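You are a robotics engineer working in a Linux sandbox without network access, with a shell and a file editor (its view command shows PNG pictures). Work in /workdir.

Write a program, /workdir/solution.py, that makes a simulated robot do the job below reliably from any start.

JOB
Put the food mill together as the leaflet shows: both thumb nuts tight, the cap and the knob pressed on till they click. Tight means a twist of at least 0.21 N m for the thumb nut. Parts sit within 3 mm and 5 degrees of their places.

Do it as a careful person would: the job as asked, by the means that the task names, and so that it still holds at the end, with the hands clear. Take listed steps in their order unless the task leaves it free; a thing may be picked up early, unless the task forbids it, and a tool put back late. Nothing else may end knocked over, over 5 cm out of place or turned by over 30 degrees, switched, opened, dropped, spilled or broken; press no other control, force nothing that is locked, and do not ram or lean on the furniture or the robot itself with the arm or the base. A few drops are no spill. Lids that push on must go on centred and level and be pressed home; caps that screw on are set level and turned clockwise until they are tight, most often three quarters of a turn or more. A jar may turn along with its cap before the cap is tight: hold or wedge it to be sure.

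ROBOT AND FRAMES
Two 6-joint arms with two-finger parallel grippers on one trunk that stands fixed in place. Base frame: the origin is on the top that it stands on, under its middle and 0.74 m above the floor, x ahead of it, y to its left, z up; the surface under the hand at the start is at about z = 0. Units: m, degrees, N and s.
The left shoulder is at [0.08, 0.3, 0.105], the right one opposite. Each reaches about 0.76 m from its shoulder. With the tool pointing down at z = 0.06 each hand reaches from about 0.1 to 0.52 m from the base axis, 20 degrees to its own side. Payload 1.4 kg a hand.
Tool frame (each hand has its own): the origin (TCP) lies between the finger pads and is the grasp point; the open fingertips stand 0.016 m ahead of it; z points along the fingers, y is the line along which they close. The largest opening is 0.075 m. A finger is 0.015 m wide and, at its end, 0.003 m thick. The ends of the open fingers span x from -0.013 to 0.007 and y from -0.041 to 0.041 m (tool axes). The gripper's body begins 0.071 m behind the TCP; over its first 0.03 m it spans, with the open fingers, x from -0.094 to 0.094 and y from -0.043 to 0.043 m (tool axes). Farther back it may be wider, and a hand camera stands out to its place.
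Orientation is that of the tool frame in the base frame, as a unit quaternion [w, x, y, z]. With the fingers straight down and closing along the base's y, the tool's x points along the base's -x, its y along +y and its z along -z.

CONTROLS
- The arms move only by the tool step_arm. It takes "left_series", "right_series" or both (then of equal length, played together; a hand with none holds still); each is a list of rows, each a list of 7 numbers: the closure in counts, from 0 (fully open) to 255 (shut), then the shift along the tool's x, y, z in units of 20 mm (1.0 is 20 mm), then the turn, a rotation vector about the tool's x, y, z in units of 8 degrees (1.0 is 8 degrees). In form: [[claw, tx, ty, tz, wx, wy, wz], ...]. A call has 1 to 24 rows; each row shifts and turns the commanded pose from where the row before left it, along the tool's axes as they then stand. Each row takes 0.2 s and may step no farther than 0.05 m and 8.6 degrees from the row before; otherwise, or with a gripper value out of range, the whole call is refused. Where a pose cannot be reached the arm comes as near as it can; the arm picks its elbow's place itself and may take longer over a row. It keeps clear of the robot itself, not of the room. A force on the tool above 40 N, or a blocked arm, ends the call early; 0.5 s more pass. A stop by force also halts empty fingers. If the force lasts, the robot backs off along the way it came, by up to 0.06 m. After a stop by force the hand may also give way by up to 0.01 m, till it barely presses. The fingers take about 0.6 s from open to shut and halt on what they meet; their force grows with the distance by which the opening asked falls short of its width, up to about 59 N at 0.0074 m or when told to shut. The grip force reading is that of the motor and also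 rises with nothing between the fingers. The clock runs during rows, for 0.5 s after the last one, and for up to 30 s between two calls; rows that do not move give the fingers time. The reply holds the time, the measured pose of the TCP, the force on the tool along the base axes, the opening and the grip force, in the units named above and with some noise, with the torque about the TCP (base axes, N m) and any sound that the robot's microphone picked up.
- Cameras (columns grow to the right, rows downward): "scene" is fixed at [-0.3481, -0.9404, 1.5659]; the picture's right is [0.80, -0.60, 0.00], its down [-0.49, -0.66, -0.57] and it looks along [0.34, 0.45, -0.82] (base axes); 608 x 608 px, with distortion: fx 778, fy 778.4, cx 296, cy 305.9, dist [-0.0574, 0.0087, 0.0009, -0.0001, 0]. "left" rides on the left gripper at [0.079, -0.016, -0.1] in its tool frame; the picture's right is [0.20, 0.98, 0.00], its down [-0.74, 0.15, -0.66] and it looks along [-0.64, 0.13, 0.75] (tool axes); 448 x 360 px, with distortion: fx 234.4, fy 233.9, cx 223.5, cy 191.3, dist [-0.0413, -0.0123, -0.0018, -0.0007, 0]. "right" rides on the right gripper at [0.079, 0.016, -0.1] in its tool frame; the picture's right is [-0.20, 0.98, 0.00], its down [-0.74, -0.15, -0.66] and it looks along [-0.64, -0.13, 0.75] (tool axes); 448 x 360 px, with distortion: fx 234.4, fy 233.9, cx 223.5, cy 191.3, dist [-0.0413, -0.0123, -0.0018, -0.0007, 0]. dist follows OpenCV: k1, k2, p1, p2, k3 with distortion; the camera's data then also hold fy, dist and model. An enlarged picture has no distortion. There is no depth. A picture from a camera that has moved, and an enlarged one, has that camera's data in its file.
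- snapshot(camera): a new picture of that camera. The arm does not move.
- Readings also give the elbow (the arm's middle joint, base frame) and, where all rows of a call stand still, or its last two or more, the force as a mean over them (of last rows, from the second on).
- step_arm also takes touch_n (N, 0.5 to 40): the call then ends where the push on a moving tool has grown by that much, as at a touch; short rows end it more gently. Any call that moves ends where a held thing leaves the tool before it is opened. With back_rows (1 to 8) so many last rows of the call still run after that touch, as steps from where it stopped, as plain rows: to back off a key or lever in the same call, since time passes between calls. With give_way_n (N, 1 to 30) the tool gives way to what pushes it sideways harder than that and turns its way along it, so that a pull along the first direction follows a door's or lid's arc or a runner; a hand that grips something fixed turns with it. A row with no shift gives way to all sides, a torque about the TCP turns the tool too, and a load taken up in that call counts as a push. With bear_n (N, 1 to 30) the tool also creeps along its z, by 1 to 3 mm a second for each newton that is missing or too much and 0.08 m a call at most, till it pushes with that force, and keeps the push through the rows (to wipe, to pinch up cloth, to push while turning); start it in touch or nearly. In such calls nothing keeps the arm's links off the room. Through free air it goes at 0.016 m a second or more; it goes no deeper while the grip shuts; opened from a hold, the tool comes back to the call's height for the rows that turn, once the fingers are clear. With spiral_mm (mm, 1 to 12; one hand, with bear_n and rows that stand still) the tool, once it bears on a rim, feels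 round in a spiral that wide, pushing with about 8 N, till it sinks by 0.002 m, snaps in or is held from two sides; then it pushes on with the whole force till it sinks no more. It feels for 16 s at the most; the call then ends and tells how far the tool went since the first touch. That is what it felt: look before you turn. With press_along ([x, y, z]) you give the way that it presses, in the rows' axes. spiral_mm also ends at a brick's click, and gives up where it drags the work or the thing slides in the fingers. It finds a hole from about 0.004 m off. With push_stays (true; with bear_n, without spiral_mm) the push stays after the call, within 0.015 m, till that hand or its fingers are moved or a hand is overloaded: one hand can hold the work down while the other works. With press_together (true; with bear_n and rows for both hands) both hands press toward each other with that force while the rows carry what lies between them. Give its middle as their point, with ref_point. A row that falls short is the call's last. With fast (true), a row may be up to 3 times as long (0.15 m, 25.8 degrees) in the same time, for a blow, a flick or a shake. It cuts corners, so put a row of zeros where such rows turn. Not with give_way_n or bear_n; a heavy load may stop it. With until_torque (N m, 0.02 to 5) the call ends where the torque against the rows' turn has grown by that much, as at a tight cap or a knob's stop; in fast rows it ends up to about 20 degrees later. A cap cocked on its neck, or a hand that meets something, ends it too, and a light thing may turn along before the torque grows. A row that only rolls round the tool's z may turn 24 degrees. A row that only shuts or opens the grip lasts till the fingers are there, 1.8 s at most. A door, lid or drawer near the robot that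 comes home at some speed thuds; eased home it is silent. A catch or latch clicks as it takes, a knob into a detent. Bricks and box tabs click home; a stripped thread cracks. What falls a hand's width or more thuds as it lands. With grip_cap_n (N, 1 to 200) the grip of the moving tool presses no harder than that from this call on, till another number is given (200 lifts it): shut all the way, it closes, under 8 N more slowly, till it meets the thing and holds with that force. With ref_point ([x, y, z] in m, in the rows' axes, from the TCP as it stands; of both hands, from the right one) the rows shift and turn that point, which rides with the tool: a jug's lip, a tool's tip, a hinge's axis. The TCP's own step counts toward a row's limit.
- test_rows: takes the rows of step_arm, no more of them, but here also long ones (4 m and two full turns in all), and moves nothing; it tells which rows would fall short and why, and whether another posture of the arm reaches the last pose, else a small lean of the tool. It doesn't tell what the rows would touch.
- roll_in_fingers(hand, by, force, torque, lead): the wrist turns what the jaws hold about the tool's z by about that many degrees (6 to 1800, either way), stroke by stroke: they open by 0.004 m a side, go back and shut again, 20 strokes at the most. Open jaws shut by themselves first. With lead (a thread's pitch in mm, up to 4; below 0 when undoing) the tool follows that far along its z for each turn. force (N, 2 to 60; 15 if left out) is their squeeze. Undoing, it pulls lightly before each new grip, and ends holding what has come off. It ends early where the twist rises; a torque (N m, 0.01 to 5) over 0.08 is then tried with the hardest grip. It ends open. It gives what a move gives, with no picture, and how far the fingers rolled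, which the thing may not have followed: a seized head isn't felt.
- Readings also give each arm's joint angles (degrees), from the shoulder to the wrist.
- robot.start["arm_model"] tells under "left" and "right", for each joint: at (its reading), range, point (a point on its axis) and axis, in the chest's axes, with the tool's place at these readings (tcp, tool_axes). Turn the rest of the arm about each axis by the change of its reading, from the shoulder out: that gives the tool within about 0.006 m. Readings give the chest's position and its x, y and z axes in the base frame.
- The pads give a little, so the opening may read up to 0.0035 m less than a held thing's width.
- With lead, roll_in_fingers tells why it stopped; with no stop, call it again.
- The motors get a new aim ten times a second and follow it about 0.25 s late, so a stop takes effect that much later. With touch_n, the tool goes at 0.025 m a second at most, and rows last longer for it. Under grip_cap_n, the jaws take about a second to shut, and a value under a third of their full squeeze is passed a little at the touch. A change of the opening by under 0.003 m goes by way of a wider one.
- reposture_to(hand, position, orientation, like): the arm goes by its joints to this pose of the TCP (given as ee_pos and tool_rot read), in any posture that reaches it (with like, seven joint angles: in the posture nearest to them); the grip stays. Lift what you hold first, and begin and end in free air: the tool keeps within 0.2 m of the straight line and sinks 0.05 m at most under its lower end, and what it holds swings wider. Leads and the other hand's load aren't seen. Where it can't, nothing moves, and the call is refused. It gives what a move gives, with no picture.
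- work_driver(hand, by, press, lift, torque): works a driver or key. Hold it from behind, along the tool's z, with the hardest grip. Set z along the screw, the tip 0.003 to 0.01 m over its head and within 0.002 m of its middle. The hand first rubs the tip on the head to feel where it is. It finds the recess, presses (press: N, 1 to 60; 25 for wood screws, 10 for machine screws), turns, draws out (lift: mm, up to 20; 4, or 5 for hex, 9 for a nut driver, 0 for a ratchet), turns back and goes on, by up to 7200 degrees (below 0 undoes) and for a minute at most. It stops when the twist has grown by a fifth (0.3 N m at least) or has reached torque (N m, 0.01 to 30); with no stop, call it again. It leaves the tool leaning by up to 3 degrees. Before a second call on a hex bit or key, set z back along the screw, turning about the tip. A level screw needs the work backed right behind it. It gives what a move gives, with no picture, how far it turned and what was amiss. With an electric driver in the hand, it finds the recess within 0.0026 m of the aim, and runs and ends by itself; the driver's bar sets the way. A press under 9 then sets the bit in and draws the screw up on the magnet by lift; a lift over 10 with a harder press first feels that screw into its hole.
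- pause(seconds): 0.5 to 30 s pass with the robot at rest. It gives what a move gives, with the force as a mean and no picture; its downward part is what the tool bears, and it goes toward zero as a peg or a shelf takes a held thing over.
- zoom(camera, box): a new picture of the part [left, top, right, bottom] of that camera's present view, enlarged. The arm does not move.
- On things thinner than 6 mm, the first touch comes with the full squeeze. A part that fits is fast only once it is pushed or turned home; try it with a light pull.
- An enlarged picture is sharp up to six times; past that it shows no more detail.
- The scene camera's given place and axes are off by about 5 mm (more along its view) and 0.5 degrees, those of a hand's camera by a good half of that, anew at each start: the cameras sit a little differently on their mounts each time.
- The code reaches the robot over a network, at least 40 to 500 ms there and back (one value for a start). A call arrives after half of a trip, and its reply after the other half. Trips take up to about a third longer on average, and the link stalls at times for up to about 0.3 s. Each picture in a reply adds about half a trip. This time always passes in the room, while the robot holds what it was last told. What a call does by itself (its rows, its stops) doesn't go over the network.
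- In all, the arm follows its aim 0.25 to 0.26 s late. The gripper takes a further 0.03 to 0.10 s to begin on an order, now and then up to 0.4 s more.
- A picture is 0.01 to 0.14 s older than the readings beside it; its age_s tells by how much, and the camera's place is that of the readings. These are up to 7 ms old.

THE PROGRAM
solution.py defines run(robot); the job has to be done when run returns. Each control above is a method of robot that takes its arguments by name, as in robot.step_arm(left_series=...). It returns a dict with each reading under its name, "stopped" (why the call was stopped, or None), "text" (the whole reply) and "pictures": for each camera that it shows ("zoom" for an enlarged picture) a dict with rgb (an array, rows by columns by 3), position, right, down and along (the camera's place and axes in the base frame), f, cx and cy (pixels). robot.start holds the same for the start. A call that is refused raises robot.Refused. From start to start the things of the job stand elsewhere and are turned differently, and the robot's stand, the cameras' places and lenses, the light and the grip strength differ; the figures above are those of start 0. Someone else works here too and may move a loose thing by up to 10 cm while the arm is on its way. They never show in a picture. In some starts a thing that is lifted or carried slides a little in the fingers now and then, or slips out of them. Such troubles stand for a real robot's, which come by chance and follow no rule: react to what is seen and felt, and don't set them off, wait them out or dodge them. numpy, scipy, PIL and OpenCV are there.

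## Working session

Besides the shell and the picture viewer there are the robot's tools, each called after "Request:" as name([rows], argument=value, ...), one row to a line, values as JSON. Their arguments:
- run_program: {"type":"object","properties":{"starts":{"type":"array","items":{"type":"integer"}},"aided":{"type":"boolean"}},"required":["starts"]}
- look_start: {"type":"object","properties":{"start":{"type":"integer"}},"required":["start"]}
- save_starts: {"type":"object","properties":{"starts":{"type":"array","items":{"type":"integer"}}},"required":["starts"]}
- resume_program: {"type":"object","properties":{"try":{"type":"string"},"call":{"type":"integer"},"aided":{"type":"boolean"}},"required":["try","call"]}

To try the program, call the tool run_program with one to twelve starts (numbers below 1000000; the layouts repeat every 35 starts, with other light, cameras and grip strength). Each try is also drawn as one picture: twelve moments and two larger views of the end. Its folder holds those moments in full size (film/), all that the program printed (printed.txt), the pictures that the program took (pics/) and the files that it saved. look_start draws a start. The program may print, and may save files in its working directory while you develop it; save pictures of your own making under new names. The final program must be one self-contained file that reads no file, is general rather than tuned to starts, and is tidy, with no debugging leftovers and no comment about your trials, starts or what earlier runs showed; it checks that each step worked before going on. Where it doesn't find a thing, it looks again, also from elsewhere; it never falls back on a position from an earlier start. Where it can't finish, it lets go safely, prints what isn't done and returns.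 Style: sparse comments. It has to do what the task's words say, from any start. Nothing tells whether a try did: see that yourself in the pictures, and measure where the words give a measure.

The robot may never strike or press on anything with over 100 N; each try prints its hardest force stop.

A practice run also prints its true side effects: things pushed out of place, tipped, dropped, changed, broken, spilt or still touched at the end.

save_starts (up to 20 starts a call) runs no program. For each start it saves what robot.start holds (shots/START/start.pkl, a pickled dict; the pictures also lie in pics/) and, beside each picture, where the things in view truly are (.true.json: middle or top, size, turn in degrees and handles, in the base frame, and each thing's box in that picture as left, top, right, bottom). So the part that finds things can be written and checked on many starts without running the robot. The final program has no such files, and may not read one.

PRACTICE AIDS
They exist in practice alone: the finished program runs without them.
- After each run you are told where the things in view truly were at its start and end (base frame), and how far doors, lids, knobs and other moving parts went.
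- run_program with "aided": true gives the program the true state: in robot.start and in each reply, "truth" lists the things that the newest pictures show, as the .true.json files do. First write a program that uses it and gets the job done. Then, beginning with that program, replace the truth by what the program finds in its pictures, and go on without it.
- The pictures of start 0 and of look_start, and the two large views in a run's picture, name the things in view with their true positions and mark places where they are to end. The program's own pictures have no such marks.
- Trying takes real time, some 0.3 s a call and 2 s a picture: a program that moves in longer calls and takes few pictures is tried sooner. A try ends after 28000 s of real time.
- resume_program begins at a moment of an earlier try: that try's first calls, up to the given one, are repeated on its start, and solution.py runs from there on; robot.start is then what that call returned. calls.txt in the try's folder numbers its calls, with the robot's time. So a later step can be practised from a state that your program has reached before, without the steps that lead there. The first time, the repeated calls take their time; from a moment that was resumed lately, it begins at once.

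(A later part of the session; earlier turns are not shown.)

```bash
cd /workdir && cat src/10_geo.py src/20_shapes.py
```

```text
"""Assembles the food mill.

Known shapes are fitted to the edges in the pictures. That calibrates both arms against the mill's
foot, finds the loose parts, and measures each held part against its seat before it is lowered.
"""
import cv2
import numpy as np
from scipy.spatial.transform import Rotation

cv2.setNumThreads(1)
MM = 0.001
DEG = np.pi / 180
UP = np.array([0.0, 0.0, 1.0])
norm = np.linalg.norm
rng = np.random.default_rng(0)


class Trouble(Exception):
    """An attempt went wrong; the step may be tried again."""


# ---------------------------------------------------------------- poses (4x4, any leading axes)

def shift(p):
    p = np.asarray(p, float)
    T = np.tile(np.eye(4), p.shape[:-1] + (1, 1))
    T[..., :3, 3] = p
    return T


def turn(axis, angle):
    T = np.tile(np.eye(4), np.shape(angle) + (1, 1))
    i, j = (axis + 1) % 3, (axis + 2) % 3
    T[..., i, i] = T[..., j, j] = np.cos(angle)
    T[..., j, i], T[..., i, j] = np.sin(angle), -np.sin(angle)
    return T


def rise(height):
    return shift(np.multiply.outer(height, UP))


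def pose(R, p):
    T = shift(p)
    T[..., :3, :3] = R
    return T


def inv(T):
    R = np.swapaxes(T[..., :3, :3], -1, -2)
    return pose(R, -(R @ T[..., :3, 3:])[..., 0])


def move(T, P):
    P = np.asarray(P, float)
    if P.ndim == 1:
        return T[..., :3, :3] @ P + T[..., :3, 3]
    return P @ np.swapaxes(T[..., :3, :3], -1, -2) + T[..., None, :3, 3]


def spin(rotvec, pivot=(0, 0, 0)):
    R = Rotation.from_rotvec(rotvec).as_matrix()
    return pose(R, pivot - R @ np.asarray(pivot, float))


def rotvec(T):
    return Rotation.from_matrix(T[..., :3, :3]).as_rotvec()


def unit(v):
    return v / (norm(v, axis=-1, keepdims=True) + 1e-12)


def angle(a, b):
    return np.arccos(np.clip((unit(a) * unit(b)).sum(-1), -1, 1))


def between(A, B, t):
    """Poses on the straight way from A to B."""
    R = Rotation.from_rotvec(np.multiply.outer(t, rotvec(B @ inv(A)))).as_matrix()
    return pose(R @ A[:3, :3], A[:3, 3] + np.multiply.outer(t, B[:3, 3] - A[:3, 3]))


def each(A, B):
    """All products of a pose from A and one from B."""
    return (A.reshape(-1, 1, 4, 4) @ B.reshape(1, -1, 4, 4)).reshape(-1, 4, 4)


def degrees(*args):
    return np.arange(*args) * DEG


# ---------------------------------------------------------------- shapes (mm; origin under the middle)

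class Mesh:
    def __init__(self, *solids):
        starts = np.cumsum([0] + [len(v) for v, _ in solids])
        self.points = np.vstack([v for v, _ in solids]) * MM
        faces = np.vstack([f + s for (_, f), s in zip(solids, starts)])
        a, b, c = self.points[faces.T]
        normals = np.cross(b - a, c - a)
        real = norm(normals, axis=1) > 1e-13
        self.faces, self.normals = faces[real], unit(normals[real])
        self.areas = norm(normals[real], axis=1) / 2
        self.levels = (self.normals * a[real]).sum(1)
        sides = np.sort(np.vstack([self.faces[:, k] for k in ([0, 1], [1, 2], [2, 0])]), axis=1)
        order = np.lexsort(sides.T)
        sides, owner = sides[order], order % len(self.faces)
        twin = np.flatnonzero((sides[1:] == sides[:-1]).all(1))
        self.edges, self.flanks = sides[twin], np.c_[owner[twin], owner[twin + 1]]
        self.sharp = angle(*self.normals[self.flanks.T]) > 38 * DEG
        self.middle = (self.points.min(0) + self.points.max(0)) / 2
        self.radius = norm(self.points - self.middle, axis=1).max()
        self.samples = {}

    def dots(self, step):
        """Points all over the surface, about a step apart."""
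        if step not in self.samples:
            dice = np.random.default_rng(0)
            a, b = self.points[self.edges[self.sharp].T]
            k = np.repeat(np.arange(len(a)), np.ceil(3 * norm(a - b, axis=1) / step).astype(int))
            on_edges = a[k] + dice.random((len(k), 1)) * (b - a)[k]
            k = np.repeat(np.arange(len(self.faces)), np.ceil(3 * self.areas / step ** 2).astype(int))
            on_faces = (dice.dirichlet([1, 1, 1], len(k))[..., None] * self.points[self.faces[k]]).sum(1)
            P = np.vstack([self.points, on_edges, on_faces])
            cell = np.round(P / step).astype(np.int64) @ [1 << 40, 1 << 20, 1]
            self.samples[step] = P[np.unique(cell, return_index=True)[1]]
        return self.samples[step]


def loft(*rings, hollow=False):
    m, n = len(rings), len(rings[0])
    V, i = np.vstack(rings), np.arange(n)
    j, F = (i + 1) % n, []
    for k in range(m if hollow else m - 1):
        a, b = k * n, (k + 1) % m * n
        F += [np.c_[a + i, a + j, b + j], np.c_[a + i, b + j, b + i]]
    if not hollow:
        V = np.vstack([V, np.mean(rings[0], 0), np.mean(rings[-1], 0)])
        F += [np.c_[j, i, [m * n] * n], np.c_[(m - 1) * n + i, (m - 1) * n + j, [m * n + 1] * n]]
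    return V, np.vstack(F)


def ring(r, z, n=32, x=0.0):
    a, r = np.arange(n) * 2 * np.pi / n, r * (1 + np.pi ** 2 / (3 * n * n))
    return np.c_[x + r * np.cos(a), r * np.sin(a), [z] * n]


def lathe(*profile, n=32, x=0.0, hollow=False):
    return loft(*[ring(r, z, n, x) for r, z in profile], hollow=hollow)


def rect(x0, x1, y0, y1, z, r=0.0):
    corners = (x1 - r, y1 - r), (x0 + r, y1 - r), (x0 + r, y0 + r), (x1 - r, y0 + r)
    return np.array([[x + r * np.cos(a), y + r * np.sin(a), z] for k, (x, y) in enumerate(corners)
                     for a in (k + np.linspace(0, 1, 5 if r else 1)) * np.pi / 2])


def box(x0, x1, y0, y1, z0, z1, r=0.0):
    return loft(rect(x0, x1, y0, y1, z0, r), rect(x0, x1, y0, y1, z1, r))


def rod(a, b, r, n=10, ends=0.0):
    a, b = np.array(a, float), np.array(b, float)
    z = unit(b - a)
    x = unit(np.cross(z, [0.3, 0.5, 0.8]))
    V, F = lathe((r, -ends), (r, norm(b - a) + ends), n=n)
    return a + V @ np.array([x, np.cross(z, x), z]), F


def bore(r, z0, z1, x):
    return lathe((r, z0), (r + 0.3, (z0 + z1) / 2), (r, z1 + 0.01), n=16, x=x, hollow=True)


def blade(start):
    return loft(*[move(turn(2, (start + 120 * t) * DEG) @ rise(0.3 + 15.7 * t),
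                       [[9, 0, 0], [9, 0, 3.2], [43, 0, 3.2], [43, 0, 0]]) for t in np.linspace(0, 1, 13)])


def jaw(side, width, pad=False):
    """One finger in the tool's frame; pad: only the part whose edges show clearly."""
    levels = [(-61, -95, 5.4, 25.6), (-53, -95, 4.2, 24), (-42, -61, 3.1, 20.6)]
    if pad:
        levels = [(-60.8, -72, 5.4, 25.6), (-48, -62.7, 3.5, 23.1)]
    return loft(*[rect(x, 6.5, *sorted(side * (width / 2 + np.array([inner, outer]))), z)
                  for z, x, inner, outer in levels + [(-10.7, -29.1, 0.9, 7.6), (16, -5.9, 0, 2.8)]])


def gripper(width, side):
    """The whole hand at this opening (mm)."""
    span = max(width / 2 + 27, 46)
    return Mesh(jaw(1, width), jaw(-1, width), box(-95, 7, -span, span, -69, -61), box(-90, 4, -46, 46, -88, -69),
                rod((-44, 0, -88), (-44, 0, -150), 31), rod((-20, 0, -120), (80, -16 * side, -114), 7, 4),
                rod((79, -16 * side, -100), (95, -19 * side, -119), 16, 8))


ROD_X, ROD_TOP, BOARD_TOP, FOOT_TOP = 102, 154, 16, 28
FOOT_PLATE = box(-124.5, 124.5, -69.5, 69.5, BOARD_TOP, FOOT_TOP, 24)
FOOT_RING = lathe((52.5, FOOT_TOP), (50.5, 33), (48.5, 33), (46.5, FOOT_TOP), (47.5, 23), n=48, hollow=True)
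RODS = [lathe((3.9, FOOT_TOP), (3.9, 152), (2.9, ROD_TOP), n=16, x=x) for x in (-ROD_X, ROD_X)]
BOARD = Mesh(box(-408, 408, -88, 218, 0, BOARD_TOP))
FOOT = Mesh(FOOT_PLATE, FOOT_RING, *RODS)
LOBES = 14.4 + 0.52 * np.cos(np.arange(48) * np.pi / 2)

SHAPES = {
    'tube': Mesh(lathe((4.55, 0), (10.86, 0), (10.86, 95), (4.55, 95), hollow=True)),
    'bowl': Mesh(lathe((41.6, 0), (55.9, 12), (62.4, 26), (69.9, 44.7), (68.6, 46), (59.4, 26), (52.9, 13),
                       (42.3, 4), n=48)),
    'hopper': Mesh(lathe((41.9, 0), (49.8, 0), (49.8, 10.6), (81.2, 58.9), (78.5, 59), (48, 10.6), (48, 3.3),
                         (41.9, 3.3), n=48, hollow=True),
                   box(81, 117, -15, 15, 56, 59), box(-117, -81, -15, 15, 56, 59),
                   bore(5, 56, 59, ROD_X), bore(5, 56, 59, -ROD_X)),
    'sieve': Mesh(lathe((47, 0), (47, 2), n=48), lathe((6.1, 2), (6.1, 19.2), (4.2, 23), n=16)),
    'paddle': Mesh(lathe((11.9, 0), (11.9, 24.5), (10.9, 25.5), n=24), lathe((6.4, 25.5), (6.4, 64.2), (5.6, 65), n=20),
                   box(-4, 4, -4, 4, 65, 76.2), lathe((2.9, 76.2), (2.9, 86), (1.8, 87), n=16), blade(0), blade(180)),
    'bush': Mesh(lathe((7.2, 0), (11.9, 0), (11.9, 27), (7.2, 27), hollow=True)),
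    'bridge': Mesh(box(-117, 117, -13.85, 13.85, 0, 10),
                   bore(4.7, 0, 10, ROD_X), bore(4.7, 0, 10, -ROD_X), bore(7.75, 0, 10, 0)),
    'nut': Mesh(loft(ring(4.3, 0, 48), ring(9.56, 0, 48), ring(9.56, 5, 48), ring(LOBES, 5, 48), ring(LOBES, 17, 48),
                     ring(4.3, 18, 48), hollow=True)),
    'crank': Mesh(loft(rect(-4.93, 4.93, -4.93, 4.93, 0, 0.05), rect(-12, 72.3, -12.1, 12.1, 0, 6),
                       rect(-12, 72.3, -12.1, 12.1, 10.9, 6), rect(-4.93, 4.93, -4.93, 4.93, 10.9, 0.05), hollow=True),
                  lathe((4.46, 10.9), (4.46, 29.8), (3.2, 31), n=16, x=62.4)),
    'knob': Mesh(lathe((4.5, 15), (4.5, 0), (10.9, 0), (10.9, 7), (14.4, 16), (14.9, 22), (14.9, 34), (13.7, 38.5),
                       (10.8, 41), (6, 42))),
    'cap': Mesh(lathe((3.25, 9), (3.25, 0), (10.9, 0), (10.9, 13), (10.5, 15), (9.3, 16.4), (7, 17))),
}
```

```bash
cd /workdir && cat src/30_vision.py src/40_arm.py
```

```text
# ---------------------------------------------------------------- fitting shapes to pictures

class Body:
    def __init__(self, mesh, T, kind=None):
        self.mesh, self.T, self.kind = mesh, T, kind

    @property
    def middle(self):
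        return move(self.T, self.mesh.middle)


def camera_pose(picture):
    u, _, v = np.linalg.svd(np.c_[picture['right'], picture['down'], picture['along']])
    return pose(u @ v, picture['position'])


class View:
    """An undistorted picture, its camera's pose T, and the robot's own parts that may stand in the way."""

    def __init__(self, picture):
        self.rgb, self.f = np.asarray(picture['rgb']), picture['f']
        self.centre = np.array([picture['cx'], picture['cy']])
        self.K = np.array([[self.f, 0, self.centre[0]], [0, self.f, self.centre[1]], [0, 0, 1]])
        if picture.get('dist') is not None:
            lens = self.K.copy()
            lens[1, 1] = picture['fy']
            self.rgb = cv2.undistort(self.rgb, lens, np.asarray(picture['dist']), None, self.K)
        self.size = np.array(self.rgb.shape[1::-1])
        self.T = camera_pose(picture)
        self.riders, self.screens, self.arm, self.q = [], [], None, None

    def pixel(self, P):
        return self.centre + self.f * P[..., :2] / np.maximum(P[..., 2:], MM)

    def project(self, P):
        return self.pixel(move(inv(self.T), P))

    def shows(self, u, rim=3):
        return ((u > rim) & (u < self.size - 1 - rim)).all(-1)

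    def obstacles(self, bodies):
        """Meshes with their poses in the camera's frame."""
        back = inv(self.T)
        return self.riders + [(b.mesh, back @ b.T) for b in self.screens + list(bodies)]

    def mask(self, obstacles):
        out = np.zeros(self.rgb.shape[:2], np.uint8)
        for mesh, M in obstacles:
            P = move(M, mesh.points)[mesh.faces[mesh.normals @ inv(M)[:3, 3] > mesh.levels]]
            for corners in np.round(self.pixel(P[P[..., 2].min(1) > 0.01]) * 8).astype(np.int32):
                cv2.fillConvexPoly(out, corners, 1, shift=3)
        return out

    def on_level(self, z):
        """The homography from (x, y) at this height to pixels."""
        M = inv(self.T)[:3]
        return self.K @ np.c_[M[:, :2], M[:, 2] * z + M[:, 3]]


def hidden(P, mesh, M, slack):
    """Which of these points, in the camera's frame, lie behind the mesh."""
    out, rays = np.zeros(len(P), bool), unit(P)
    middle = move(M, mesh.middle)
    near = np.flatnonzero(middle @ middle - (rays @ middle) ** 2 < mesh.radius ** 2)
    front = mesh.faces[mesh.normals @ inv(M)[:3, 3] - mesh.levels > 1e-6] if len(near) else []
    if len(front):
        a, b, c = move(M, mesh.points)[front.T]
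        sides = np.cross([b, c, a], [c, a, b])
        sides = (sides / (sides[0] * a).sum(1)[:, None]).astype(np.float32)
        a, b, c = sides @ (P[near] - slack * rays[near]).T.astype(np.float32)
        out[near] = ((np.minimum(np.minimum(a, b), c) >= -1e-6) & (a + b + c > 1)).any(0)
    return out


class Outline:
    """Samples along the edges that a body should show in a view."""

    def __init__(self, view, body, others=(), count=240):
        self.view, self.body = view, body
        mesh, M = body.mesh, inv(view.T) @ body.T
        front = (mesh.normals @ inv(M)[:3, 3] > mesh.levels)[mesh.flanks]
        rim = front[:, 0] != front[:, 1]
        shown = np.flatnonzero(rim | (mesh.sharp & front[:, 0]))
        a, b = move(M, mesh.points)[mesh.edges[shown].T]
        length = np.minimum(norm(view.pixel(a) - view.pixel(b), axis=1), 700) * (np.maximum(a, b)[:, 2] > 0.03)
        ends = np.cumsum(length)
        at = np.arange(1, ends[-1], max(2.5, ends[-1] / (8 * count)))
        k = np.searchsorted(ends, at)
        P = b[k] + ((ends[k] - at) / length[k])[:, None] * (a - b)[k]
        keep = np.flatnonzero((P[:, 2] > 0.03) & view.shows(view.pixel(P)))
        if len(keep) > count:
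            keep = keep[np.linspace(0, len(keep) - 1, count).astype(int)]
        keep = keep[~hidden(P[keep], mesh, M, 0.4 * MM)]
        whole = len(keep)
        for other, N in view.obstacles(o for o in others if o is not body):
            if len(keep):
                keep = keep[~hidden(P[keep], other, N, 1.5 * MM)]
        self.share = len(keep) / max(whole, 1)
        P, k = P[keep], k[keep]
        self.points, self.u, self.rim = move(inv(M), P), view.pixel(P), rim[shown][k]
        self.along = unit(view.pixel(P + 1e-3 * (b - a)[k]) - self.u)
        self.across = self.along[:, ::-1] * [1, -1]

    def __len__(self):
        return len(self.u)

    def seek(self, reach, image):
        """Notes the strongest colour steps across each sample."""
        offsets = np.arange(-int(reach) - 3, int(reach) + 4)
        line = self.u[:, None] + offsets[:, None] * self.across[:, None]
        profile = sum(cv2.remap(image, (line + side * self.along[:, None]).astype(np.float32), None, cv2.INTER_LINEAR,
                                borderMode=cv2.BORDER_REPLICATE).astype(np.float32) for side in (-1.3, 0, 1.3))
        profile = profile.reshape(len(self), len(offsets), -1)
        step = norm(2 * (profile[:, 3:-1] - profile[:, 1:-3]) + (profile[:, 4:] - profile[:, :-4]) / 2, axis=2) / 18
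        left, mid, right = step[:, :-2], step[:, 1:-1], step[:, 2:]
        peaks = np.where((mid >= left) & (mid > right) & (mid > 2.2), mid, 0)
        best = np.arange(len(self))[:, None], np.argsort(-peaks, axis=1)[:, :4]
        exact = offsets[3:-3] + (left - right) / 2 / np.minimum(left - 2 * mid + right, -1e-6)
        strength = peaks[best]
        self.found = np.where(strength > 0, exact[best], 1e3)
        self.trust = np.minimum(strength / 10, 1) * np.sqrt(strength / (strength[:, :1] + 1e-9))

    def misfit(self, scale):
        """Each sample's distance to its likeliest edge, its weight, and its slope over a twist of the body."""
        view, W = self.view, move(self.body.T, self.points)
        P = move(inv(view.T), W)
        gaps = self.found - ((view.pixel(P) - self.u) * self.across).sum(1)[:, None]
        weights = self.trust / (1 + (gaps / scale) ** 2) ** 2
        best = np.arange(len(P)), weights.argmax(1)
        slope = view.f / P[:, 2:] * np.c_[self.across, -(self.across * P[:, :2]).sum(1) / P[:, 2]] @ view.T[:3, :3].T
        return gaps[best], weights[best], np.c_[slope, np.cross(W, slope)]

    def agreement(self):
        gaps, weights, _ = self.misfit(1.5)
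        return np.minimum(3 * weights, 1) * (abs(gaps) < 1.5)


class Freedom:
    """Unknowns that move views or bodies. Each member has a basis from the unknowns to its twist in the base frame."""

    def __init__(self, bases, spread, x=None):
        self.bases, self.spread = bases, np.asarray(spread, float)
        self.x = np.zeros(len(self.spread)) if x is None else x.copy()


def loose(members, pivot, slide, tilt, axes=np.eye(3)):
    """Lets the members move as one, by about so many mm along and degrees about the axes."""
    basis = np.block([[axes, np.cross(pivot, axes.T).T], [np.zeros((3, 3)), axes]])
    spread = np.r_[np.broadcast_to(slide, 3) * MM, np.broadcast_to(tilt, 3) * DEG]
    return Freedom({member: basis for member in members}, spread)


def align(pairs, freedoms, reaches, others=(), paint=None, count=240):
    """Moves what is free till the bodies' outlines lie on the views' edges; gives the outlines and the covariance."""
    ends = np.cumsum([0] + [len(f.x) for f in freedoms])
    bases = {}
    for f, a, b in zip(freedoms, ends, ends[1:]):
        for member, basis in f.bases.items():
            bases.setdefault(member, np.zeros((6, ends[-1])))[:, a:b] = basis
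    x, prior = np.concatenate([f.x for f in freedoms]), np.concatenate([f.spread for f in freedoms]) ** -2
    for reach in reaches:
        outlines = [o for o in (Outline(view, body, others, count) for view, body in pairs) if len(o) > 3]
        for o in outlines:
            o.seek(reach, paint(o.view, o.body) if paint else o.view.rgb)
        for scale in np.maximum(np.array([0.7, 0.5, 0.35, 0.25]) * reach, 0.9):
            H, g = np.diag(prior), -prior * x
            for o in outlines:
                gaps, weights, J = o.misfit(scale)
                B = bases.get(o.body, 0) - bases.get(o.view, 0)
                Jw = J.T * weights / scale ** 2
                H, g = H + B.T @ (Jw @ J) @ B, g + B.T @ (Jw @ gaps)
            step = np.linalg.solve(H, g)
            x += step
            for member, basis in bases.items():
                twist, at = basis @ step, member.T[:3, 3]
                member.T = shift(twist[:3] + np.cross(twist[3:], at)) @ spin(twist[3:], at) @ member.T
    for f, a, b in zip(freedoms, ends, ends[1:]):
        f.x = x[a:b]
    return outlines, np.linalg.inv(H)


def agreement(outlines):
    return np.concatenate([o.agreement() for o in outlines]).mean() if outlines else 0.0


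def edge_maps(view, coarse):
    """Edge strength in eight directions, in the picture shrunk by this factor."""
    image = cv2.GaussianBlur(view.rgb.astype(np.float32), (0, 0), 0.5 * coarse + 0.3)
    image = cv2.resize(image, None, fx=1 / coarse, fy=1 / coarse)
    gx, gy = cv2.Sobel(image, -1, 1, 0, scale=1 / 8), cv2.Sobel(image, -1, 0, 1, scale=1 / 8)
    xx, xy, yy = (gx * gx).sum(2), (gx * gy).sum(2), (gy * gy).sum(2)
    steep, way = np.sqrt(xx + yy), np.arctan2(2 * xy, xx - yy) / 2
    strength = steep / (steep + 3) * steep / (cv2.dilate(steep, np.ones((3, 3))) + 1e-3)
    cross = cv2.getStructuringElement(cv2.MORPH_CROSS, (3, 3))
    return np.array([cv2.dilate((strength * np.cos(way - k * np.pi / 8) ** 6).astype(np.float32), cross) for k in range(8)])


def slide(outline, maps, reach, coarse):
    """The shift across the view (m) that lays the outline on most edges, and how well it does."""
    if len(outline) < 8:
        return np.zeros(3), 0.0
    view, r = outline.view, int(reach / coarse) + 1
    ways = np.round(np.arctan2(outline.across[:, 1], outline.across[:, 0]) * 8 / np.pi).astype(int) % 8
    maps = np.pad(maps, ((0, 0), (r, r + 1), (r, r + 1)))
    spots = np.round((outline.u + 0.5) / coarse - 0.5).astype(int)
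    votes = sum(maps[k, y:y + 2 * r + 1, x:x + 2 * r + 1] for (x, y), k in zip(spots, ways)) / len(outline)
    far = np.linspace(-1, 1, 2 * r + 1) ** 2
    votes = cv2.GaussianBlur(votes, (0, 0), 0.8) * (1 - 0.08 * (far[:, None] + far))
    y, x = np.unravel_index(votes.argmax(), votes.shape)
    depth = move(inv(view.T), outline.body.middle)[2]
    return view.T[:3, :2] @ [x - r, y - r] * coarse * depth / view.f, float(votes.max())


# ---------------------------------------------------------------- arms

LOW = np.array([-148, -88, 2, -88, -88, -118]) * DEG
HIGH = np.array([148, 118, 175, 88, 88, 118]) * DEG
BAND = np.array([0.3, 0.45, 0.5, 0.5, 0.4, 0.4]) * DEG      # by how much friction makes the joints trail
DOWN = turn(1, np.pi)
OPENING = 0.075
# Links as rods (mm): the frame that carries one, its ends, its radius.
LIMBS = [(0, (0, 0, -105), (0, 0, -45), 40), (0, (15, -12, -5), (15, 12, -5), 42), (1, (0, 0, 0), (0, 0, 264), 34),
         (2, (0, 0, 0), (45, 0, 50), 48), (2, (45, 0, 55), (245, 0, 60), 34), (3, (48, 0, -74), (-8, 0, -74), 36),
         (3, (0, 0, 0), (0, 0, -40), 38)]
MAST = [((0, 0, -20), (0, 0, 15), 48), ((0, 0, 15), (-5, 0, 65), 38), ((0, 0, 50), (-135, 0, 520), 22)]
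LINKS = [Mesh(*[rod(a, b, r, ends=r / 2) for frame, a, b, r in LIMBS if frame == k]) for k in range(4)]


def to_segment(P, a, b):
    t = np.clip(((P - a) * (b - a)).sum(-1) / ((b - a) ** 2).sum(-1), 0, 1)
    return norm(P - a - t[..., None] * (b - a), axis=-1)


class Arm:
    """One arm. q are its true joint angles: the readings plus the calibrated offsets."""

    def __init__(self, robot, name, report):
        self.robot, self.name, self.report = robot, name, report
        self.side = 1 if name == 'left' else -1
        start = robot.start
        joints = start['arm_model'][name]['point']
        self.base = np.round(np.add(start['chest position'], [*joints[0][:2], joints[1][2]]), 3)
        self.offset, self.claw, self.hands = np.zeros(6), 0, {}
        self.read(start)
        self.aim, self.adrift = self.reading.copy(), True
        self.given_lens = inv(self.chain(self.reading)[-1]) @ camera_pose(start['pictures'][name])
        self.lens = self.given_lens.copy()

    def chain(self, q):
        """The frames of column, upper arm, forearm, wrist and tool."""
        column = shift(self.base) @ turn(2, q[..., 0])
        upper = column @ shift([0.02, 0, 0]) @ turn(1, q[..., 1])
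        fore = upper @ rise(0.264) @ turn(1, q[..., 2] - np.pi / 2)
        wrist = fore @ shift([0.245, 0, 0.06]) @ turn(1, q[..., 3] - np.pi / 2)
        tool = wrist @ rise(-0.074) @ turn(0, -q[..., 4]) @ turn(2, -q[..., 5]) @ shift([-0.044, 0, -0.1663]) @ DOWN
        return column, upper, fore, wrist, tool

    def tool(self, q=None):
        return self.chain(self.q if q is None else q)[-1]

    def solve(self, T):
        """Joint angles for tool poses; NaN where out of reach."""
        x, y, z = np.moveaxis(move(T, [0.044, 0, -0.1663]) - self.base, -1, 0)
        swing = np.arctan2(y, x)
        M = turn(2, -swing) @ T @ DOWN
        pitch = np.arctan2(M[..., 0, 2], M[..., 2, 2])
        u, v, fore = np.hypot(x, y) - 0.02 + 0.074 * np.sin(pitch), z + 0.074 * np.cos(pitch), np.hypot(0.245, 0.06)
        cosine = (u * u + v * v - 0.264 ** 2 - fore ** 2) / (2 * 0.264 * fore)
        bend = np.arccos(np.where(abs(cosine) < 1, cosine, np.nan))
        shoulder = np.arctan2(u, v) - np.arctan2(fore * np.sin(bend), 0.264 + fore * np.cos(bend))
        elbow = bend + np.arctan2(0.06, 0.245)
        return np.stack([swing, shoulder, elbow, pitch + np.pi - shoulder - elbow,
                         np.arcsin(np.clip(M[..., 1, 2], -1, 1)), np.arctan2(-M[..., 1, 0], M[..., 1, 1])], -1)

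    def leeway(self, q):
        """Degrees to the nearest joint limit."""
        q = q - self.offset
        return np.nan_to_num(np.minimum(q - LOW, HIGH - q).min(-1) / DEG, nan=-90)

    def axes(self, q):
        """The twist that each joint gives the tool."""
        steps = self.tool(q + 1e-5 * np.eye(6)) @ inv(self.tool(q))
        return np.c_[steps[:, :3, 3], rotvec(steps)].T / 1e-5

    def hand(self, width=None):
        mm = int(round((self.width if width is None else width) / MM))
        if mm not in self.hands:
            self.hands[mm] = gripper(mm, self.side)
        return self.hands[mm]

    def bodies(self):
        return [Body(mesh, T) for mesh, T in zip(LINKS + [self.hand()], self.chain(self.q))]

    def limbs(self, q):
        frames = self.chain(q)
        return [(move(frames[k], np.multiply(a, MM)), move(frames[k], np.multiply(b, MM)), r * MM) for k, a, b, r in LIMBS]

    def balls(self, q):
        """Spheres that cover the hand: centres and radii."""
        spots = np.array([[87, -17 * self.side, -110, 21], [40, -8 * self.side, -116, 12], [-44, 0, -115, 36],
                          [-44, 0, -166, 40], [-15, 35, -68, 32], [-15, -35, -68, 32], [-72, 35, -70, 32],
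                          [-72, -35, -70, 32], [-15, 32, -28, 26], [-15, -32, -28, 26], [0, 28, 4, 14],
                          [0, -28, 4, 14]]) * MM
        return move(self.tool(q), spots[:, :3]), spots[:, 3]

    @property
    def q(self):
        return self.reading + self.offset

    def read(self, reply):
        name, sign = self.name, -self.side
        j = reply[name + '_joint angles']
        q = np.array([sign * j[0], j[1], j[3], j[4], sign * (j[5] - 90), sign * j[6]]) * DEG
        self.reading = self.solve(pose(self.chain(q)[-1][:3, :3], reply[name + '_ee_pos']))
        if not abs(self.reading - q).max() < DEG:
            self.reading = q
        self.width = max(reply[name + '_gripper_width'], 0.0)
        self.force, self.moment = np.array(reply[name + '_ft_force']), np.array(reply[name + '_moment'])

    def call(self, control, **args):
        reply = getattr(self.robot, control)(**args)
        self.report(reply)
        return reply

    def send(self, aims, **options):
        """Plays joint aims (as read) as rows."""
        for first in range(0, len(aims), 24):
            poses = self.chain(np.vstack([self.aim, aims[first:first + 24]]))[-1]
            steps = inv(poses[:-1]) @ poses[1:]
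            rows = [[self.claw, *row] for row in np.c_[steps[:, :3, 3] / 0.02, rotvec(steps) / (8 * DEG)].tolist()]
            reply = self.call('step_arm', **{self.name + '_series': rows}, **options)
            self.aim = aims[first:first + 24][-1]
            if reply['stopped'] or 'bear_n' in options:
                self.aim, self.adrift = self.reading.copy(), True
                break
        return reply

    def glide(self, path, pace=1.0, **options):
        """Goes from where the arm is through these joint angles, leading each joint by its friction."""
        corners = np.vstack([self.q, path])
        at = np.linspace(0, len(corners) - 1, 8 * len(corners) + 40)
        dense = np.transpose([np.interp(at, range(len(corners)), joint) for joint in corners.T])
        poses = self.tool(dense)
        effort = np.max([norm(np.diff(poses[:, :3, 3], axis=0), axis=1) / 0.04, abs(np.diff(dense, axis=0)).max(1) / (7 * DEG),
                         norm(rotvec(inv(poses[:-1]) @ poses[1:]), axis=1) / (6.8 * DEG)], axis=0)
        done = np.r_[0, np.cumsum(effort + 1e-9)]
        count = int(np.ceil(done[-1] / pace))
        strides = np.r_[0.2, 0.55, np.ones(count - 1), 0.6, 0.3, 0.1] if count > 1 else np.ones(2)
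        marks = np.cumsum(strides) / strides.sum() * done[-1]
        last, lead, aims = self.reading, self.aim - self.reading, []
        for q in np.transpose([np.interp(marks, done, joint) for joint in dense.T]) - self.offset:
            lead = np.clip(lead + 2.0 * (q - last), np.minimum(lead, -BAND), np.maximum(lead, BAND))
            lead = lead if count < 2 else (lead + np.clip(lead, -BAND, BAND)) / 2
            aims.append(np.clip(q + lead, LOW + 0.2 * DEG, HIGH - 0.2 * DEG))
            last = q
        return self.send(np.array(aims), **options)

    def straight(self, T, pace=0.3, **options):
        path = self.solve(between(self.tool(), T, np.linspace(0, 1, 9)[1:]))
        if np.isnan(path).any():
            raise Trouble('a pose is out of reach')
        return self.glide(path, pace, **options)

    def settle(self, T, points=((0, 0, 0),), sideways=0.8 * MM, height=1.5 * MM, tries=6):
        """Corrects till these points of the tool are as near to their places as asked."""
        for attempt in range(tries + 1):
            off = move(T, points) - move(self.tool(), points)
            error = norm(off[:, :2], axis=1).max()
            if attempt == tries or error < sideways * (1 + 0.12 * attempt) and abs(off[:, 2]).max() < height:
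                return error
            self.straight(T)

    def anchor(self):
        """In free air: makes the robot's commanded pose known again."""
        if self.adrift:
            q, sign = np.clip(self.reading, LOW + DEG, HIGH - DEG), -self.side
            T, j = self.chain(q)[-1], q / DEG
            self.call('reposture_to', hand=self.name, position=T[:3, 3].tolist(),
                      orientation=np.roll(Rotation.from_matrix(T[:3, :3]).as_quat(), 1).tolist(),
                      like=[sign * j[0], j[1], 0.0, j[2], j[3], sign * j[4] + 90, sign * j[5]])
            self.aim, self.adrift = q, False

    def grip(self, width, **options):
        self.claw = int(round(255 * (1 - np.clip(width / OPENING, 0, 1))))
        return self.send(np.array([self.aim] * 2), **options)
```

```bash
cd /workdir && cat src/50_space.py src/60_sight.py dev/hooks.py dev/run_cal.py
```

```text
# ---------------------------------------------------------------- free space

CELL, CORNER, GRID = 2 * MM, np.array([-0.4, -1.0]), (600, 1000)
FROM_CELL = np.array([[0, CELL, CORNER[0]], [CELL, 0, CORNER[1]], [0, 0, 1]])     # (column, row) to (x, y)
GROWTHS = np.array([0, 2, 4, 6, 10, 14, 20]) * MM


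def cells(P):
    i = np.clip(((P[..., 0] - CORNER[0]) / CELL + 0.5).astype(np.int32), 0, GRID[0] - 1)
    return i * GRID[1] + np.clip(((P[..., 1] - CORNER[1]) / CELL + 0.5).astype(np.int32), 0, GRID[1] - 1)


def places():
    return CORNER + CELL * np.moveaxis(np.indices(GRID), 0, -1)


def stamp(heights, bodies):
    heights = heights.astype(np.float32)
    for body in bodies:
        P = move(body.T, body.mesh.dots(1.5 * MM))
        np.maximum.at(heights.ravel(), cells(P), P[:, 2].astype(np.float32))
    return heights


class Space:
    """What an arm has to keep clear of: a height map of the room, and the robot itself."""

    def __init__(self, heights, arm, other):
        self.arm, self.heights = arm, heights
        self.rods = other.limbs(other.q) + [(np.multiply(a, MM), np.multiply(b, MM), r * MM) for a, b, r in MAST]
        self.rods += [(c, c + MM * UP, r) for c, r in zip(*other.balls(other.q))]
        layers, grown = [], np.round(heights * 1e4).astype(np.int16)
        for k in range(round(GROWTHS[-1] / CELL) + 1):
            if np.isclose(k * CELL, GROWTHS).any():
                layers.append(grown.ravel())
            grown = cv2.dilate(grown, cv2.getStructuringElement(cv2.MORPH_CROSS if k % 2 else cv2.MORPH_RECT, (3, 3)))
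        self.layers = np.concatenate(layers)

    def over(self, T, dots, margin):
        """Per pose: the least height of the dots over all that lies within the margin of them."""
        layer = np.searchsorted(GROWTHS, np.broadcast_to(margin, len(T)) + 1e-6) - 1
        out, dots = np.zeros(len(T)), np.c_[dots, np.ones(len(dots))].T.astype(np.float32)
        for k in range(0, len(T), 200):
            P = np.swapaxes(T[k:k + 200, :3].astype(np.float32) @ dots, 1, 2)
            below = self.layers[cells(P) + (layer[k:k + 200] * self.heights.size)[:, None]]
            out[k:k + 200] = (P[..., 2] - below * np.float32(1e-4)).min(1)
        return out

    def from_robot(self, q, load=()):
        """Per posture: how far hand, forearm and load stay from the rest of the robot."""
        limbs = self.arm.limbs(q)
        P, radii = self.arm.balls(q)
        if len(load):
            P, radii = np.hstack([P, move(self.arm.tool(q), load)]), np.r_[radii, np.full(len(load), 0.01)]
        gaps = [(to_segment(P, a[:, None], b[:, None]) - radii - r).min(1) for a, b, r in limbs[:3]]
        links = [(a + t * (b - a), r) for a, b, r in limbs[2:] for t in (0.25, 0.6, 1)]
        P, radii = np.hstack([P, np.stack([c for c, _ in links], 1)]), np.r_[radii, [r for _, r in links]]
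        gaps += [(to_segment(P, a, b) - radii - r).min(1) - 0.01 for a, b, r in self.rods]
        return np.min(gaps, axis=0)

    def clear(self, q, margin, width=None, load=None, under=None):
        """Which postures keep the margin (sideways; under: downward). load: a body posed in the tool's frame."""
        arm = self.arm
        margin = np.broadcast_to(margin, len(q))
        under = margin if under is None else np.broadcast_to(under, len(q))
        ok = arm.leeway(q) > 0.3
        tests = [(4, arm.hand(width).dots(9 * MM)), (3, LINKS[3].dots(20 * MM))]
        if load is not None:
            tests.append((4, move(load.T, load.mesh.dots(7 * MM))))
        for frame, dots in tests:
            k = np.flatnonzero(ok)
            ok[k] = self.over(arm.chain(q[k])[frame], dots, margin[k]) > under[k]
        k = np.flatnonzero(ok)
        ok[k] = self.from_robot(q[k], () if load is None else move(load.T, load.mesh.dots(40 * MM))) > 0
        return ok

    def sees(self, eyes, point, spare):
        """Which eyes have a free line to within this distance of the point."""
        ways = eyes - point
        reach = np.linspace(spare, norm(ways, axis=1), 60).T
        P = point + unit(ways)[:, None] * reach[..., None]
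        return (P[..., 2] > self.layers[cells(P) + 2 * self.heights.size] * 1e-4).all(1)

    def route(self, goal, load=None):
        """Joint angles to pass through on a free way to the goal, or None."""
        arm, start = self.arm, self.arm.q
        ends = arm.balls(np.array([start, goal]))[0]

        def free(a, b):
            q = np.linspace(a, b, int(abs(b - a).max() / (1.5 * DEG)) + 3)[1:-1]
            away = norm(arm.balls(q)[0][:, None] - ends, axis=-1).max(-1).min(-1)
            q, away = q[away > 0.012], away[away > 0.012]
            margin = np.minimum(0.22 * away, 0.02)
            return all(self.clear(q[k], margin[k], load=load, under=0.7 * margin[k] - 2 * MM).all()
                       for k in (slice(2, None, 5), slice(None)))

        def length(*stops):
            return norm(np.diff([start, *stops, goal], axis=0) * [1, 1, 1, 0.6, 0.6, 0.4], axis=1).sum()

        if free(start, goal):
            return [goal]
        outs, ins = [], []
        for scatter in (0.25, 0.5, 1, 1, 1.6, 1.6):
            vias = start + rng.choice([0, 0, 0.25, 0.5, 0.75, 1, 1], (70, 1)) * (goal - start)
            vias += scatter * DEG * rng.normal([0, -14, -14, 0, 0, 0], [10, 16, 14, 16, 10, 20], vias.shape)
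            vias = np.clip(vias, LOW + arm.offset + 2 * DEG, HIGH + arm.offset - 2 * DEG)
            for via in sorted(vias[self.clear(vias, 0.01, load=load)], key=length)[:24]:
                out, into = free(start, via), free(via, goal)
                if out and into:
                    return [via, goal]
                outs, ins = outs + [via] * out, ins + [via] * into
            for a, b in sorted(((a, b) for a in outs for b in ins), key=lambda pair: length(*pair))[:30]:
                if free(a, b):
                    return [a, b, goal]
        return None


def postures(arm, count=90000):
    """Random postures to look from, with the camera's pose for each."""
    q = rng.uniform([-125, -60, 50, -25, -35, -108], [125, 50, 150, 60, 35, 108], (count, 6)) * DEG
    q[:, 3] = np.pi - q[:, 1] - q[:, 2] - q[:, 3]
    q = q[arm.leeway(q) > 5]
    tools = arm.tool(q)
    keep = (tools[:, 2, 3] > 0.05) & (tools[:, 2, 3] < 0.36)
    return q[keep], (tools[keep] @ arm.lens).astype(np.float32)


# ---------------------------------------------------------------- looking

def tints(rgb):
    """Masks of the board's green and the foot's red."""
    r, g, b = np.moveaxis(cv2.blur(rgb, (3, 3)).astype(np.float32) + 2, -1, 0)
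    return (g > 1.12 * r) & (g > 1.06 * b), (r > 1.45 * g) & (r * b > 1.45 * g * g) & (r > 45)


def overhead(view, image, z, shrink=1):
    """The image laid out on the grid's cells at this height; 0 outside the view."""
    H = view.on_level(z) @ FROM_CELL @ np.diag([shrink, shrink, 1])
    size = GRID[1] // shrink, GRID[0] // shrink
    out = cv2.warpPerspective(image, H, size, flags=cv2.INTER_NEAREST | cv2.WARP_INVERSE_MAP)
    out[np.add.outer(H[2, 1] * np.arange(size[1]), H[2, 0] * np.arange(size[0])) + H[2, 2] < 0.02] = 0
    return out


class Sight:
    """The cameras, their calibration, and the moves that looking takes."""

    def __init__(self, robot):
        self.robot, self.arms = robot, []
        self.arms += [Arm(robot, name, self.report) for name in ('left', 'right')]
        self.mast = Body(Mesh(*[rod(*piece) for piece in MAST]), np.eye(4))
        self.scene_fix, self.foot, self.board = np.eye(4), None, None
        self.parts, self.loads, self.pools = [], {}, {}
        near = np.min([norm(places() - arm.base[:2], axis=-1) for arm in self.arms], axis=0) < 0.43
        self.clutter = np.where(near, 0.16, 0.3).astype(np.float32)

    def report(self, reply):
        for arm in self.arms:
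            if arm.name + '_ee_pos' in reply:
                arm.read(reply)

    def other(self, arm):
        return self.arms[arm is self.arms[0]]

    def standing(self, but=()):
        return [b for b in [self.board, self.foot] + self.parts if b is not None and b not in but]

    def space(self, arm, but=()):
        return Space(stamp(self.clutter, self.standing(but)), arm, self.other(arm))

    def snap(self, arm, box=None):
        """A picture from this arm's camera (None: the scene camera), enlarged if a box is given."""
        name = arm.name if arm else 'scene'
        reply = self.robot.snapshot(camera=name) if box is None else self.robot.zoom(camera=name, box=box)
        self.report(reply)
        view = View(reply['pictures'][name if box is None else 'zoom'])
        view.screens = [self.mast] + [b for a in self.arms for b in a.bodies()[:3 if a is arm else None]]
        if arm:
            view.arm, view.q, view.width = arm, arm.solve(view.T @ inv(arm.given_lens)), arm.width
            self.repose(view)
        else:
            view.T = self.scene_fix @ view.T
        keep_view(view)  # DEV
        return view

    def repose(self, view):
        arm = view.arm
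        view.T = arm.tool(view.q + arm.offset) @ arm.lens
        view.riders = [(arm.hand(view.width), inv(arm.lens))]

    def zoom(self, arm, point, radius):
        """An enlarged picture around the point; None if that is out of view."""
        whole = View(self.robot.start['pictures'][arm.name if arm else 'scene'])
        P = move(inv(arm.tool() @ arm.lens if arm else self.scene_fix @ whole.T), point)
        if P[2] < 0.03 or not whole.shows(whole.pixel(P), 8):
            return None
        half = np.clip(whole.f * radius * norm(P) / P[2] ** 2 / whole.size[1], 1 / 12, 0.5) * whole.size
        u = np.clip(whole.pixel(P), half, whole.size - half)
        return self.snap(arm, np.round(np.r_[u - half, u + half]).astype(int).tolist())

    def go(self, arm, goal, space=None):
        load = self.loads.get(arm)
        arm.anchor()
        way = (space or self.space(arm)).route(goal, load)
        if way is None:
            return False
        for q in way:
            stopped = arm.glide([q], 0.75 if load else 1.0)['stopped']
            if stopped or abs(arm.q - q).max() > 4 * DEG:
                log('move stopped', stopped, (arm.q - q) / DEG)  # DEV
                raise Trouble(f'the {arm.name} arm was stopped on its way')
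        return True

    def outlooks(self, arm, space, point, near, far, spare=0.03):
        """Free postures whose camera has the point in the open part of its picture."""
        if arm not in self.pools:
            self.pools[arm] = postures(arm)
        q, cameras = self.pools[arm]
        P = ((point - cameras[:, :3, 3])[:, None] @ cameras[:, :3, :3])[:, 0]
        x, y = P[:, 0] / P[:, 2], P[:, 1] / P[:, 2]
        good = (P[:, 2] > 0) & (abs(x) < 0.45) & (abs(y + 0.42) < 0.18) & (abs(norm(P, axis=1) - (near + far) / 2) < (far - near) / 2)
        k = rng.permutation(np.flatnonzero(good))[:500]
        k = k[space.clear(q[k], 0.02, load=self.loads.get(arm))]
        k = k[space.sees(cameras[k, :3, 3], point, spare)] if spare else k
        return q[k], cameras[k]

    def rise_from_start(self):
        for arm in self.arms:
            T = arm.tool()
            outward = unit((T[:3, 3] - arm.base) * [1, 1, 0])
            arm.straight(rise(0.02) @ T, 0.5)
            arm.straight(shift(0.11 * UP - 0.03 * outward) @ spin(22 * DEG * np.cross(outward, UP), T[:3, 3]) @ T, 0.7)

    def sweep(self, arm, bearings):
        """Pictures from high up, all round the arm's own base."""
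        views = []
        for k, bearing in enumerate(bearings):
            way = 1 - 2 * (k % 2)
            q = np.array([-arm.side * bearing, -32 + 6 * way, 108 - 4 * way, 80, 8 * way, -14 * way]) * DEG
            if self.go(arm, q):
                views.append(self.snap(arm))
        return views

    def find_foot(self, views):
        """The pose at which the foot covers most red and its board most green."""
        red, green, seen = np.zeros((3, GRID[0] // 4, GRID[1] // 4), np.float32)
        for view in views:
            shown = 1 - view.mask(view.obstacles(()))
            near = norm(places()[::4, ::4] - view.T[:2, 3], axis=-1) < (0.6 if view.arm else 9)
            for total, mask in zip((green, red, seen), (*tints(view.rgb), 1)):
                total += near * overhead(view, shown * mask, 0.022, 4)
        red, green, best = red / (seen + 0.5), green / (seen + 0.5), (0.0, None)
        around = (np.moveaxis(np.indices((121, 121)), 0, -1) - 60) * 4 * CELL
        for yaw in degrees(0, 360, 5):
            x, y = np.moveaxis(around @ turn(2, yaw)[:2, :2], -1, 0) / MM
            foot, board = (abs(x) < 124) & (abs(y) < 69), (abs(x) < 408) & (abs(y - 65) < 153)
            rim = (abs(x) < 170) & (abs(y) < 115) & ~foot
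            score = (cv2.filter2D(red, -1, (foot / foot.sum() - rim / rim.sum()).astype(np.float32), borderType=0)
                     + cv2.filter2D(green, -1, ((board & ~foot) / board.sum()).astype(np.float32), borderType=0))
            at = np.unravel_index(score.argmax(), score.shape)
            if score[at] > best[0]:
                best = score[at], shift([*(CORNER + 4 * CELL * np.array(at)), 0]) @ turn(2, yaw)
        log('foot', float(best[0]), best[1][:2, 3], rotvec(best[1]) / DEG)  # DEV
        if best[0] > 0.6:
            self.foot, self.board = Body(FOOT, best[1], 'foot'), Body(BOARD, best[1].copy(), 'board')
        return self.foot is not None

    def calibrate_lens(self, arm, views):
        """Finds where the camera truly sits from the fingers in its pictures."""
        width = views[0].width / MM
        fingers = Body(Mesh(jaw(1, width, True), jaw(-1, width, True)), np.eye(4))
        for view in views:
            view.T, view.riders, view.screens, view.kept = arm.given_lens.copy(), [], [], view.screens
        shifts = [slide(Outline(view, fingers), edge_maps(view, 1), 14, 1)[0] for view in views]
        for view in views:
            view.T = shift(-np.median(shifts, axis=0)) @ view.T
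        mount = loose(views, views[0].T[:3, 3], [2.5, 2.5, 5], 0.15, views[0].T[:3, :3])
        outlines, _ = align([(view, fingers) for view in views], [mount], (8, 5, 3, 3))
        arm.lens = views[0].T
        log('lens', arm.name, (arm.lens - arm.given_lens)[:3, 3] / MM, float(agreement(outlines)))  # DEV
        for view in views:
            view.screens = view.kept
            self.repose(view)

    def calibrate(self, views, rounds):
        """Fits joint offsets, scene camera and foot to all these views. rounds: lists of reaches in pixels."""
        rig, plate = [self.foot, self.board], Body(Mesh(FOOT_PLATE), None)
        masks = {}

        def paint(view, body):
            if view not in masks:
                green, red = tints(view.rgb)
                masks[view] = [cv2.GaussianBlur(cv2.morphologyEx(np.uint8(m) * 200, cv2.MORPH_CLOSE, np.ones((5, 5))), (0, 0), 1.2)
                               for m in (red, red | green)]
            return masks[view][body is self.board]

        for reaches in rounds:
            coarse, plate.T = reaches[0] > 10, self.foot.T.copy()
            joints = [Freedom({v: arm.axes(v.q + arm.offset) for v in views if v.arm is arm}, np.full(6, 2.5 * DEG), arm.offset)
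                      for arm in self.arms]
            scene = [v for v in views if not v.arm]
            before = scene[0].T
            freedoms = joints + [loose(rig + [plate], self.foot.T[:3, 3], [30, 30, 0.5], [0.03, 0.03, 5]),
                                 loose(scene, before[:3, 3], 8, 0.7)]
            freedoms += [loose([v], v.T[:3, 3], 0.5, 0.12) for v in views if v.arm and not coarse]
            pairs = [(v, b) for v in views for b in (plate if coarse else self.foot, self.board)]
            outlines, _ = align(pairs, freedoms, reaches, () if coarse else self.standing(), paint if coarse else None)
            self.scene_fix = scene[0].T @ inv(before) @ self.scene_fix
            for arm, freedom in zip(self.arms, joints):
                arm.offset = freedom.x
            for view in views:
                if view.arm:
                    self.repose(view)
            log('cal', reaches, *[a.offset / DEG for a in self.arms], self.foot.T[:3, 3], rotvec(self.foot.T)[2] / DEG, float(agreement(outlines)))  # DEV
        self.pools = {}
        return agreement([o for o in outlines if o.body is self.foot])

    def circle_foot(self, arm, count):
        """Pictures of the foot from postures that differ as much as they can."""
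        space, views = self.space(arm), []
        point = move(self.foot.T, [0, 0, 0.04])
        reach = norm((point - arm.base)[:2])
        q, _ = self.outlooks(arm, space, point, 0.24, max(0.42, reach - 0.05), 0)
        been = [arm.q]
        for _ in range(count if len(q) else 0):
            gaps = np.min([norm((q - b) * [1, 2, 2, 2, 2, 0.6], axis=1) for b in been], axis=0)
            been.append(q[gaps.argmax()])
            if self.go(arm, been[-1], space):
                views.append(self.snap(arm))
        return views

    def park(self, arm):
        """Draws the arm back, turned away from the other one."""
        return self.go(arm, np.array([arm.side * 25, -38, 112, 80, 0, 0]) * DEG)

    def get_bearings(self):
        self.rise_from_start()
        views = []
        for arm in self.arms:
            self.park(self.other(arm))
            own = self.sweep(arm, (-80, -50, -20, 10, 40, 68))
            self.calibrate_lens(arm, own)
            views += own
            self.park(arm)
        views.append(self.snap(None))
        if not self.find_foot(views):
            raise Trouble('the foot of the mill is not to be seen')
        self.calibrate(views, [(40, 28), (20, 14), (7, 4)])
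        for arm in self.arms:
            views += self.circle_foot(arm, 5)
            self.park(arm)
        if self.calibrate(views, [(24, 14), (7, 5), (4, 3)]) < 0.4:
            raise Trouble('the arms could not be calibrated')
        return views
import pickle, time, sys, glob
from PIL import Image
np.set_printoptions(precision=3, suppress=True, linewidth=190)
LOG = [None]; NOW = [0.0, 0]
def log(*a):
    s = ' '.join(f'{x:.3f}' if isinstance(x, float) else str(x) for x in a)
    if LOG[0]: print(f'{NOW[0]:6.1f} #{NOW[1]} c{time.process_time():.0f}', s, file=LOG[0], flush=True)
    else: print(s)
def draw(view, bodies, scale=1, others=()):
    im = cv2.resize(view.rgb, None, fx=scale, fy=scale, interpolation=cv2.INTER_CUBIC)
    for b in bodies:
        o = Outline(view, b, others, 900)
        for u in np.round((o.u + 0.5) * scale - 0.5).astype(int): im[u[1], u[0]] = (0, 255, 255)
    return im
def sheet(ims, cols, out, scale=1):
    h, w = max(i.shape[0] for i in ims), max(i.shape[1] for i in ims)
    ims = [np.pad(i, ((0, h - i.shape[0]), (0, w - i.shape[1]), (0, 0))) for i in ims]; ims += [ims[0] * 0] * (-len(ims) % cols)
    a = np.vstack([np.hstack(ims[i:i + cols]) for i in range(0, len(ims), cols)])
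    Image.fromarray(cv2.resize(a, None, fx=scale, fy=scale, interpolation=cv2.INTER_AREA)).save(out)
class Fake:
    def __init__(s, start): s.start = start
VIEWS = []
def keep_view(v): v.n = NOW[1]
class Tape:
    """Records every reply, so that a try can be replayed offline."""
    def __init__(s, robot):
        s.r, s.start, s.Refused = robot, robot.start, robot.Refused
        s.f = open('tape.pkl', 'wb'); pickle.dump(dict(robot.start), s.f); LOG[0] = open('log.txt', 'w')
    def __getattr__(s, name):
        def call(**a):
            NOW[1] += 1
            try: r = getattr(s.r, name)(**a)
            except s.r.Refused as e:
                pickle.dump((name, a, str(e)), s.f); log('REFUSED', name, str(e)); raise
            d = dict(r); d['pictures'] = {k: {x: y for x, y in p.items() if x != 'rgb'} for k, p in r.get('pictures', {}).items()}
            pickle.dump((name, a, d), s.f); s.f.flush(); NOW[0] = r.get('time_s', NOW[0])
            if r.get('stopped'): log('stopped:', r['stopped'])
            return r
        return call
class Replay:
    class Refused(Exception): pass
    def __init__(s, run, strict=True):
        s.dir = f'/workdir/runs/{run}'; f = open(s.dir + '/tape.pkl', 'rb'); s.start = pickle.load(f); s.calls = []; s.strict = strict; NOW[1] = 0
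        while True:
            try: s.calls.append(pickle.load(f))
            except Exception: break
    def reply(s, k):
        name, a, d = s.calls[k - 1]
        if isinstance(d, str): raise s.Refused(d)
        d = dict(d); d['pictures'] = {c: dict(p, rgb=np.array(Image.open(glob.glob(f'{s.dir}/pics/{k:03d}_{c}.png')[0]).convert('RGB'))) for c, p in d['pictures'].items()}
        return d
    def __getattr__(s, name):
        def call(**a):
            NOW[1] += 1
            if NOW[1] > len(s.calls) or s.calls[NOW[1] - 1][0] != name: raise EOFError(f'tape ends or diverges at {NOW[1]}')
            r = s.reply(NOW[1]); NOW[0] = r.get('time_s', NOW[0]); return r
        return call
def load_views(run):
    """All pictures of a taped try as views of a fresh Sight."""
    R = Replay(run); S = Sight(R); V = []
    for k, (name, a, d) in enumerate(R.calls):
        if isinstance(d, str): continue
        if name in ('snapshot', 'zoom'):
            NOW[1] = k; V.append(S.snap({x.name: x for x in S.arms}.get(a['camera']), a.get('box')))
        else: S.report(d)
    return S, V, R
def run(robot):
    robot = Tape(robot); S = Sight(robot)
    views = S.get_bearings()
    sheet([draw(v, [S.foot, S.board]) for v in views], 6, 'cal.jpg', 0.7)
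    # self-collision data
    for arm in S.arms[1:]:
        q = rng.uniform([-60, -50, 90, -45, -45, -110], [60, 40, 172, 45, 45, 110], (6000, 6)) * DEG; q[:, 3] = np.pi - q[:, 1] - q[:, 2] - q[:, 3]
        T = arm.chain(q)[-1]; sp = S.space(arm); ok = (arm.leeway(q + arm.offset) > 2) & (T[:, 2, 3] > 0.02) & (T[:, 2, 3] < 0.25)
        q = q[ok]; gap = sp.from_robot(q); k = np.flatnonzero(abs(gap - 0.005) < 0.04)[:25]; arm.anchor()
        for a, g in zip(q[k], gap[k]):
            P = arm.chain(np.linspace(arm.aim, a, 21))[-1]; st = inv(P[:-1]) @ P[1:]
            r = robot.test_rows(**{arm.name + '_series': [[0, *x] for x in np.c_[st[:, :3, 3] / 0.02, rotvec(st) / (8 * DEG)].tolist()]})
            log('T', np.round(a / DEG), round(g * 1000), r['text'][:260].replace('\n', ' | '))
```

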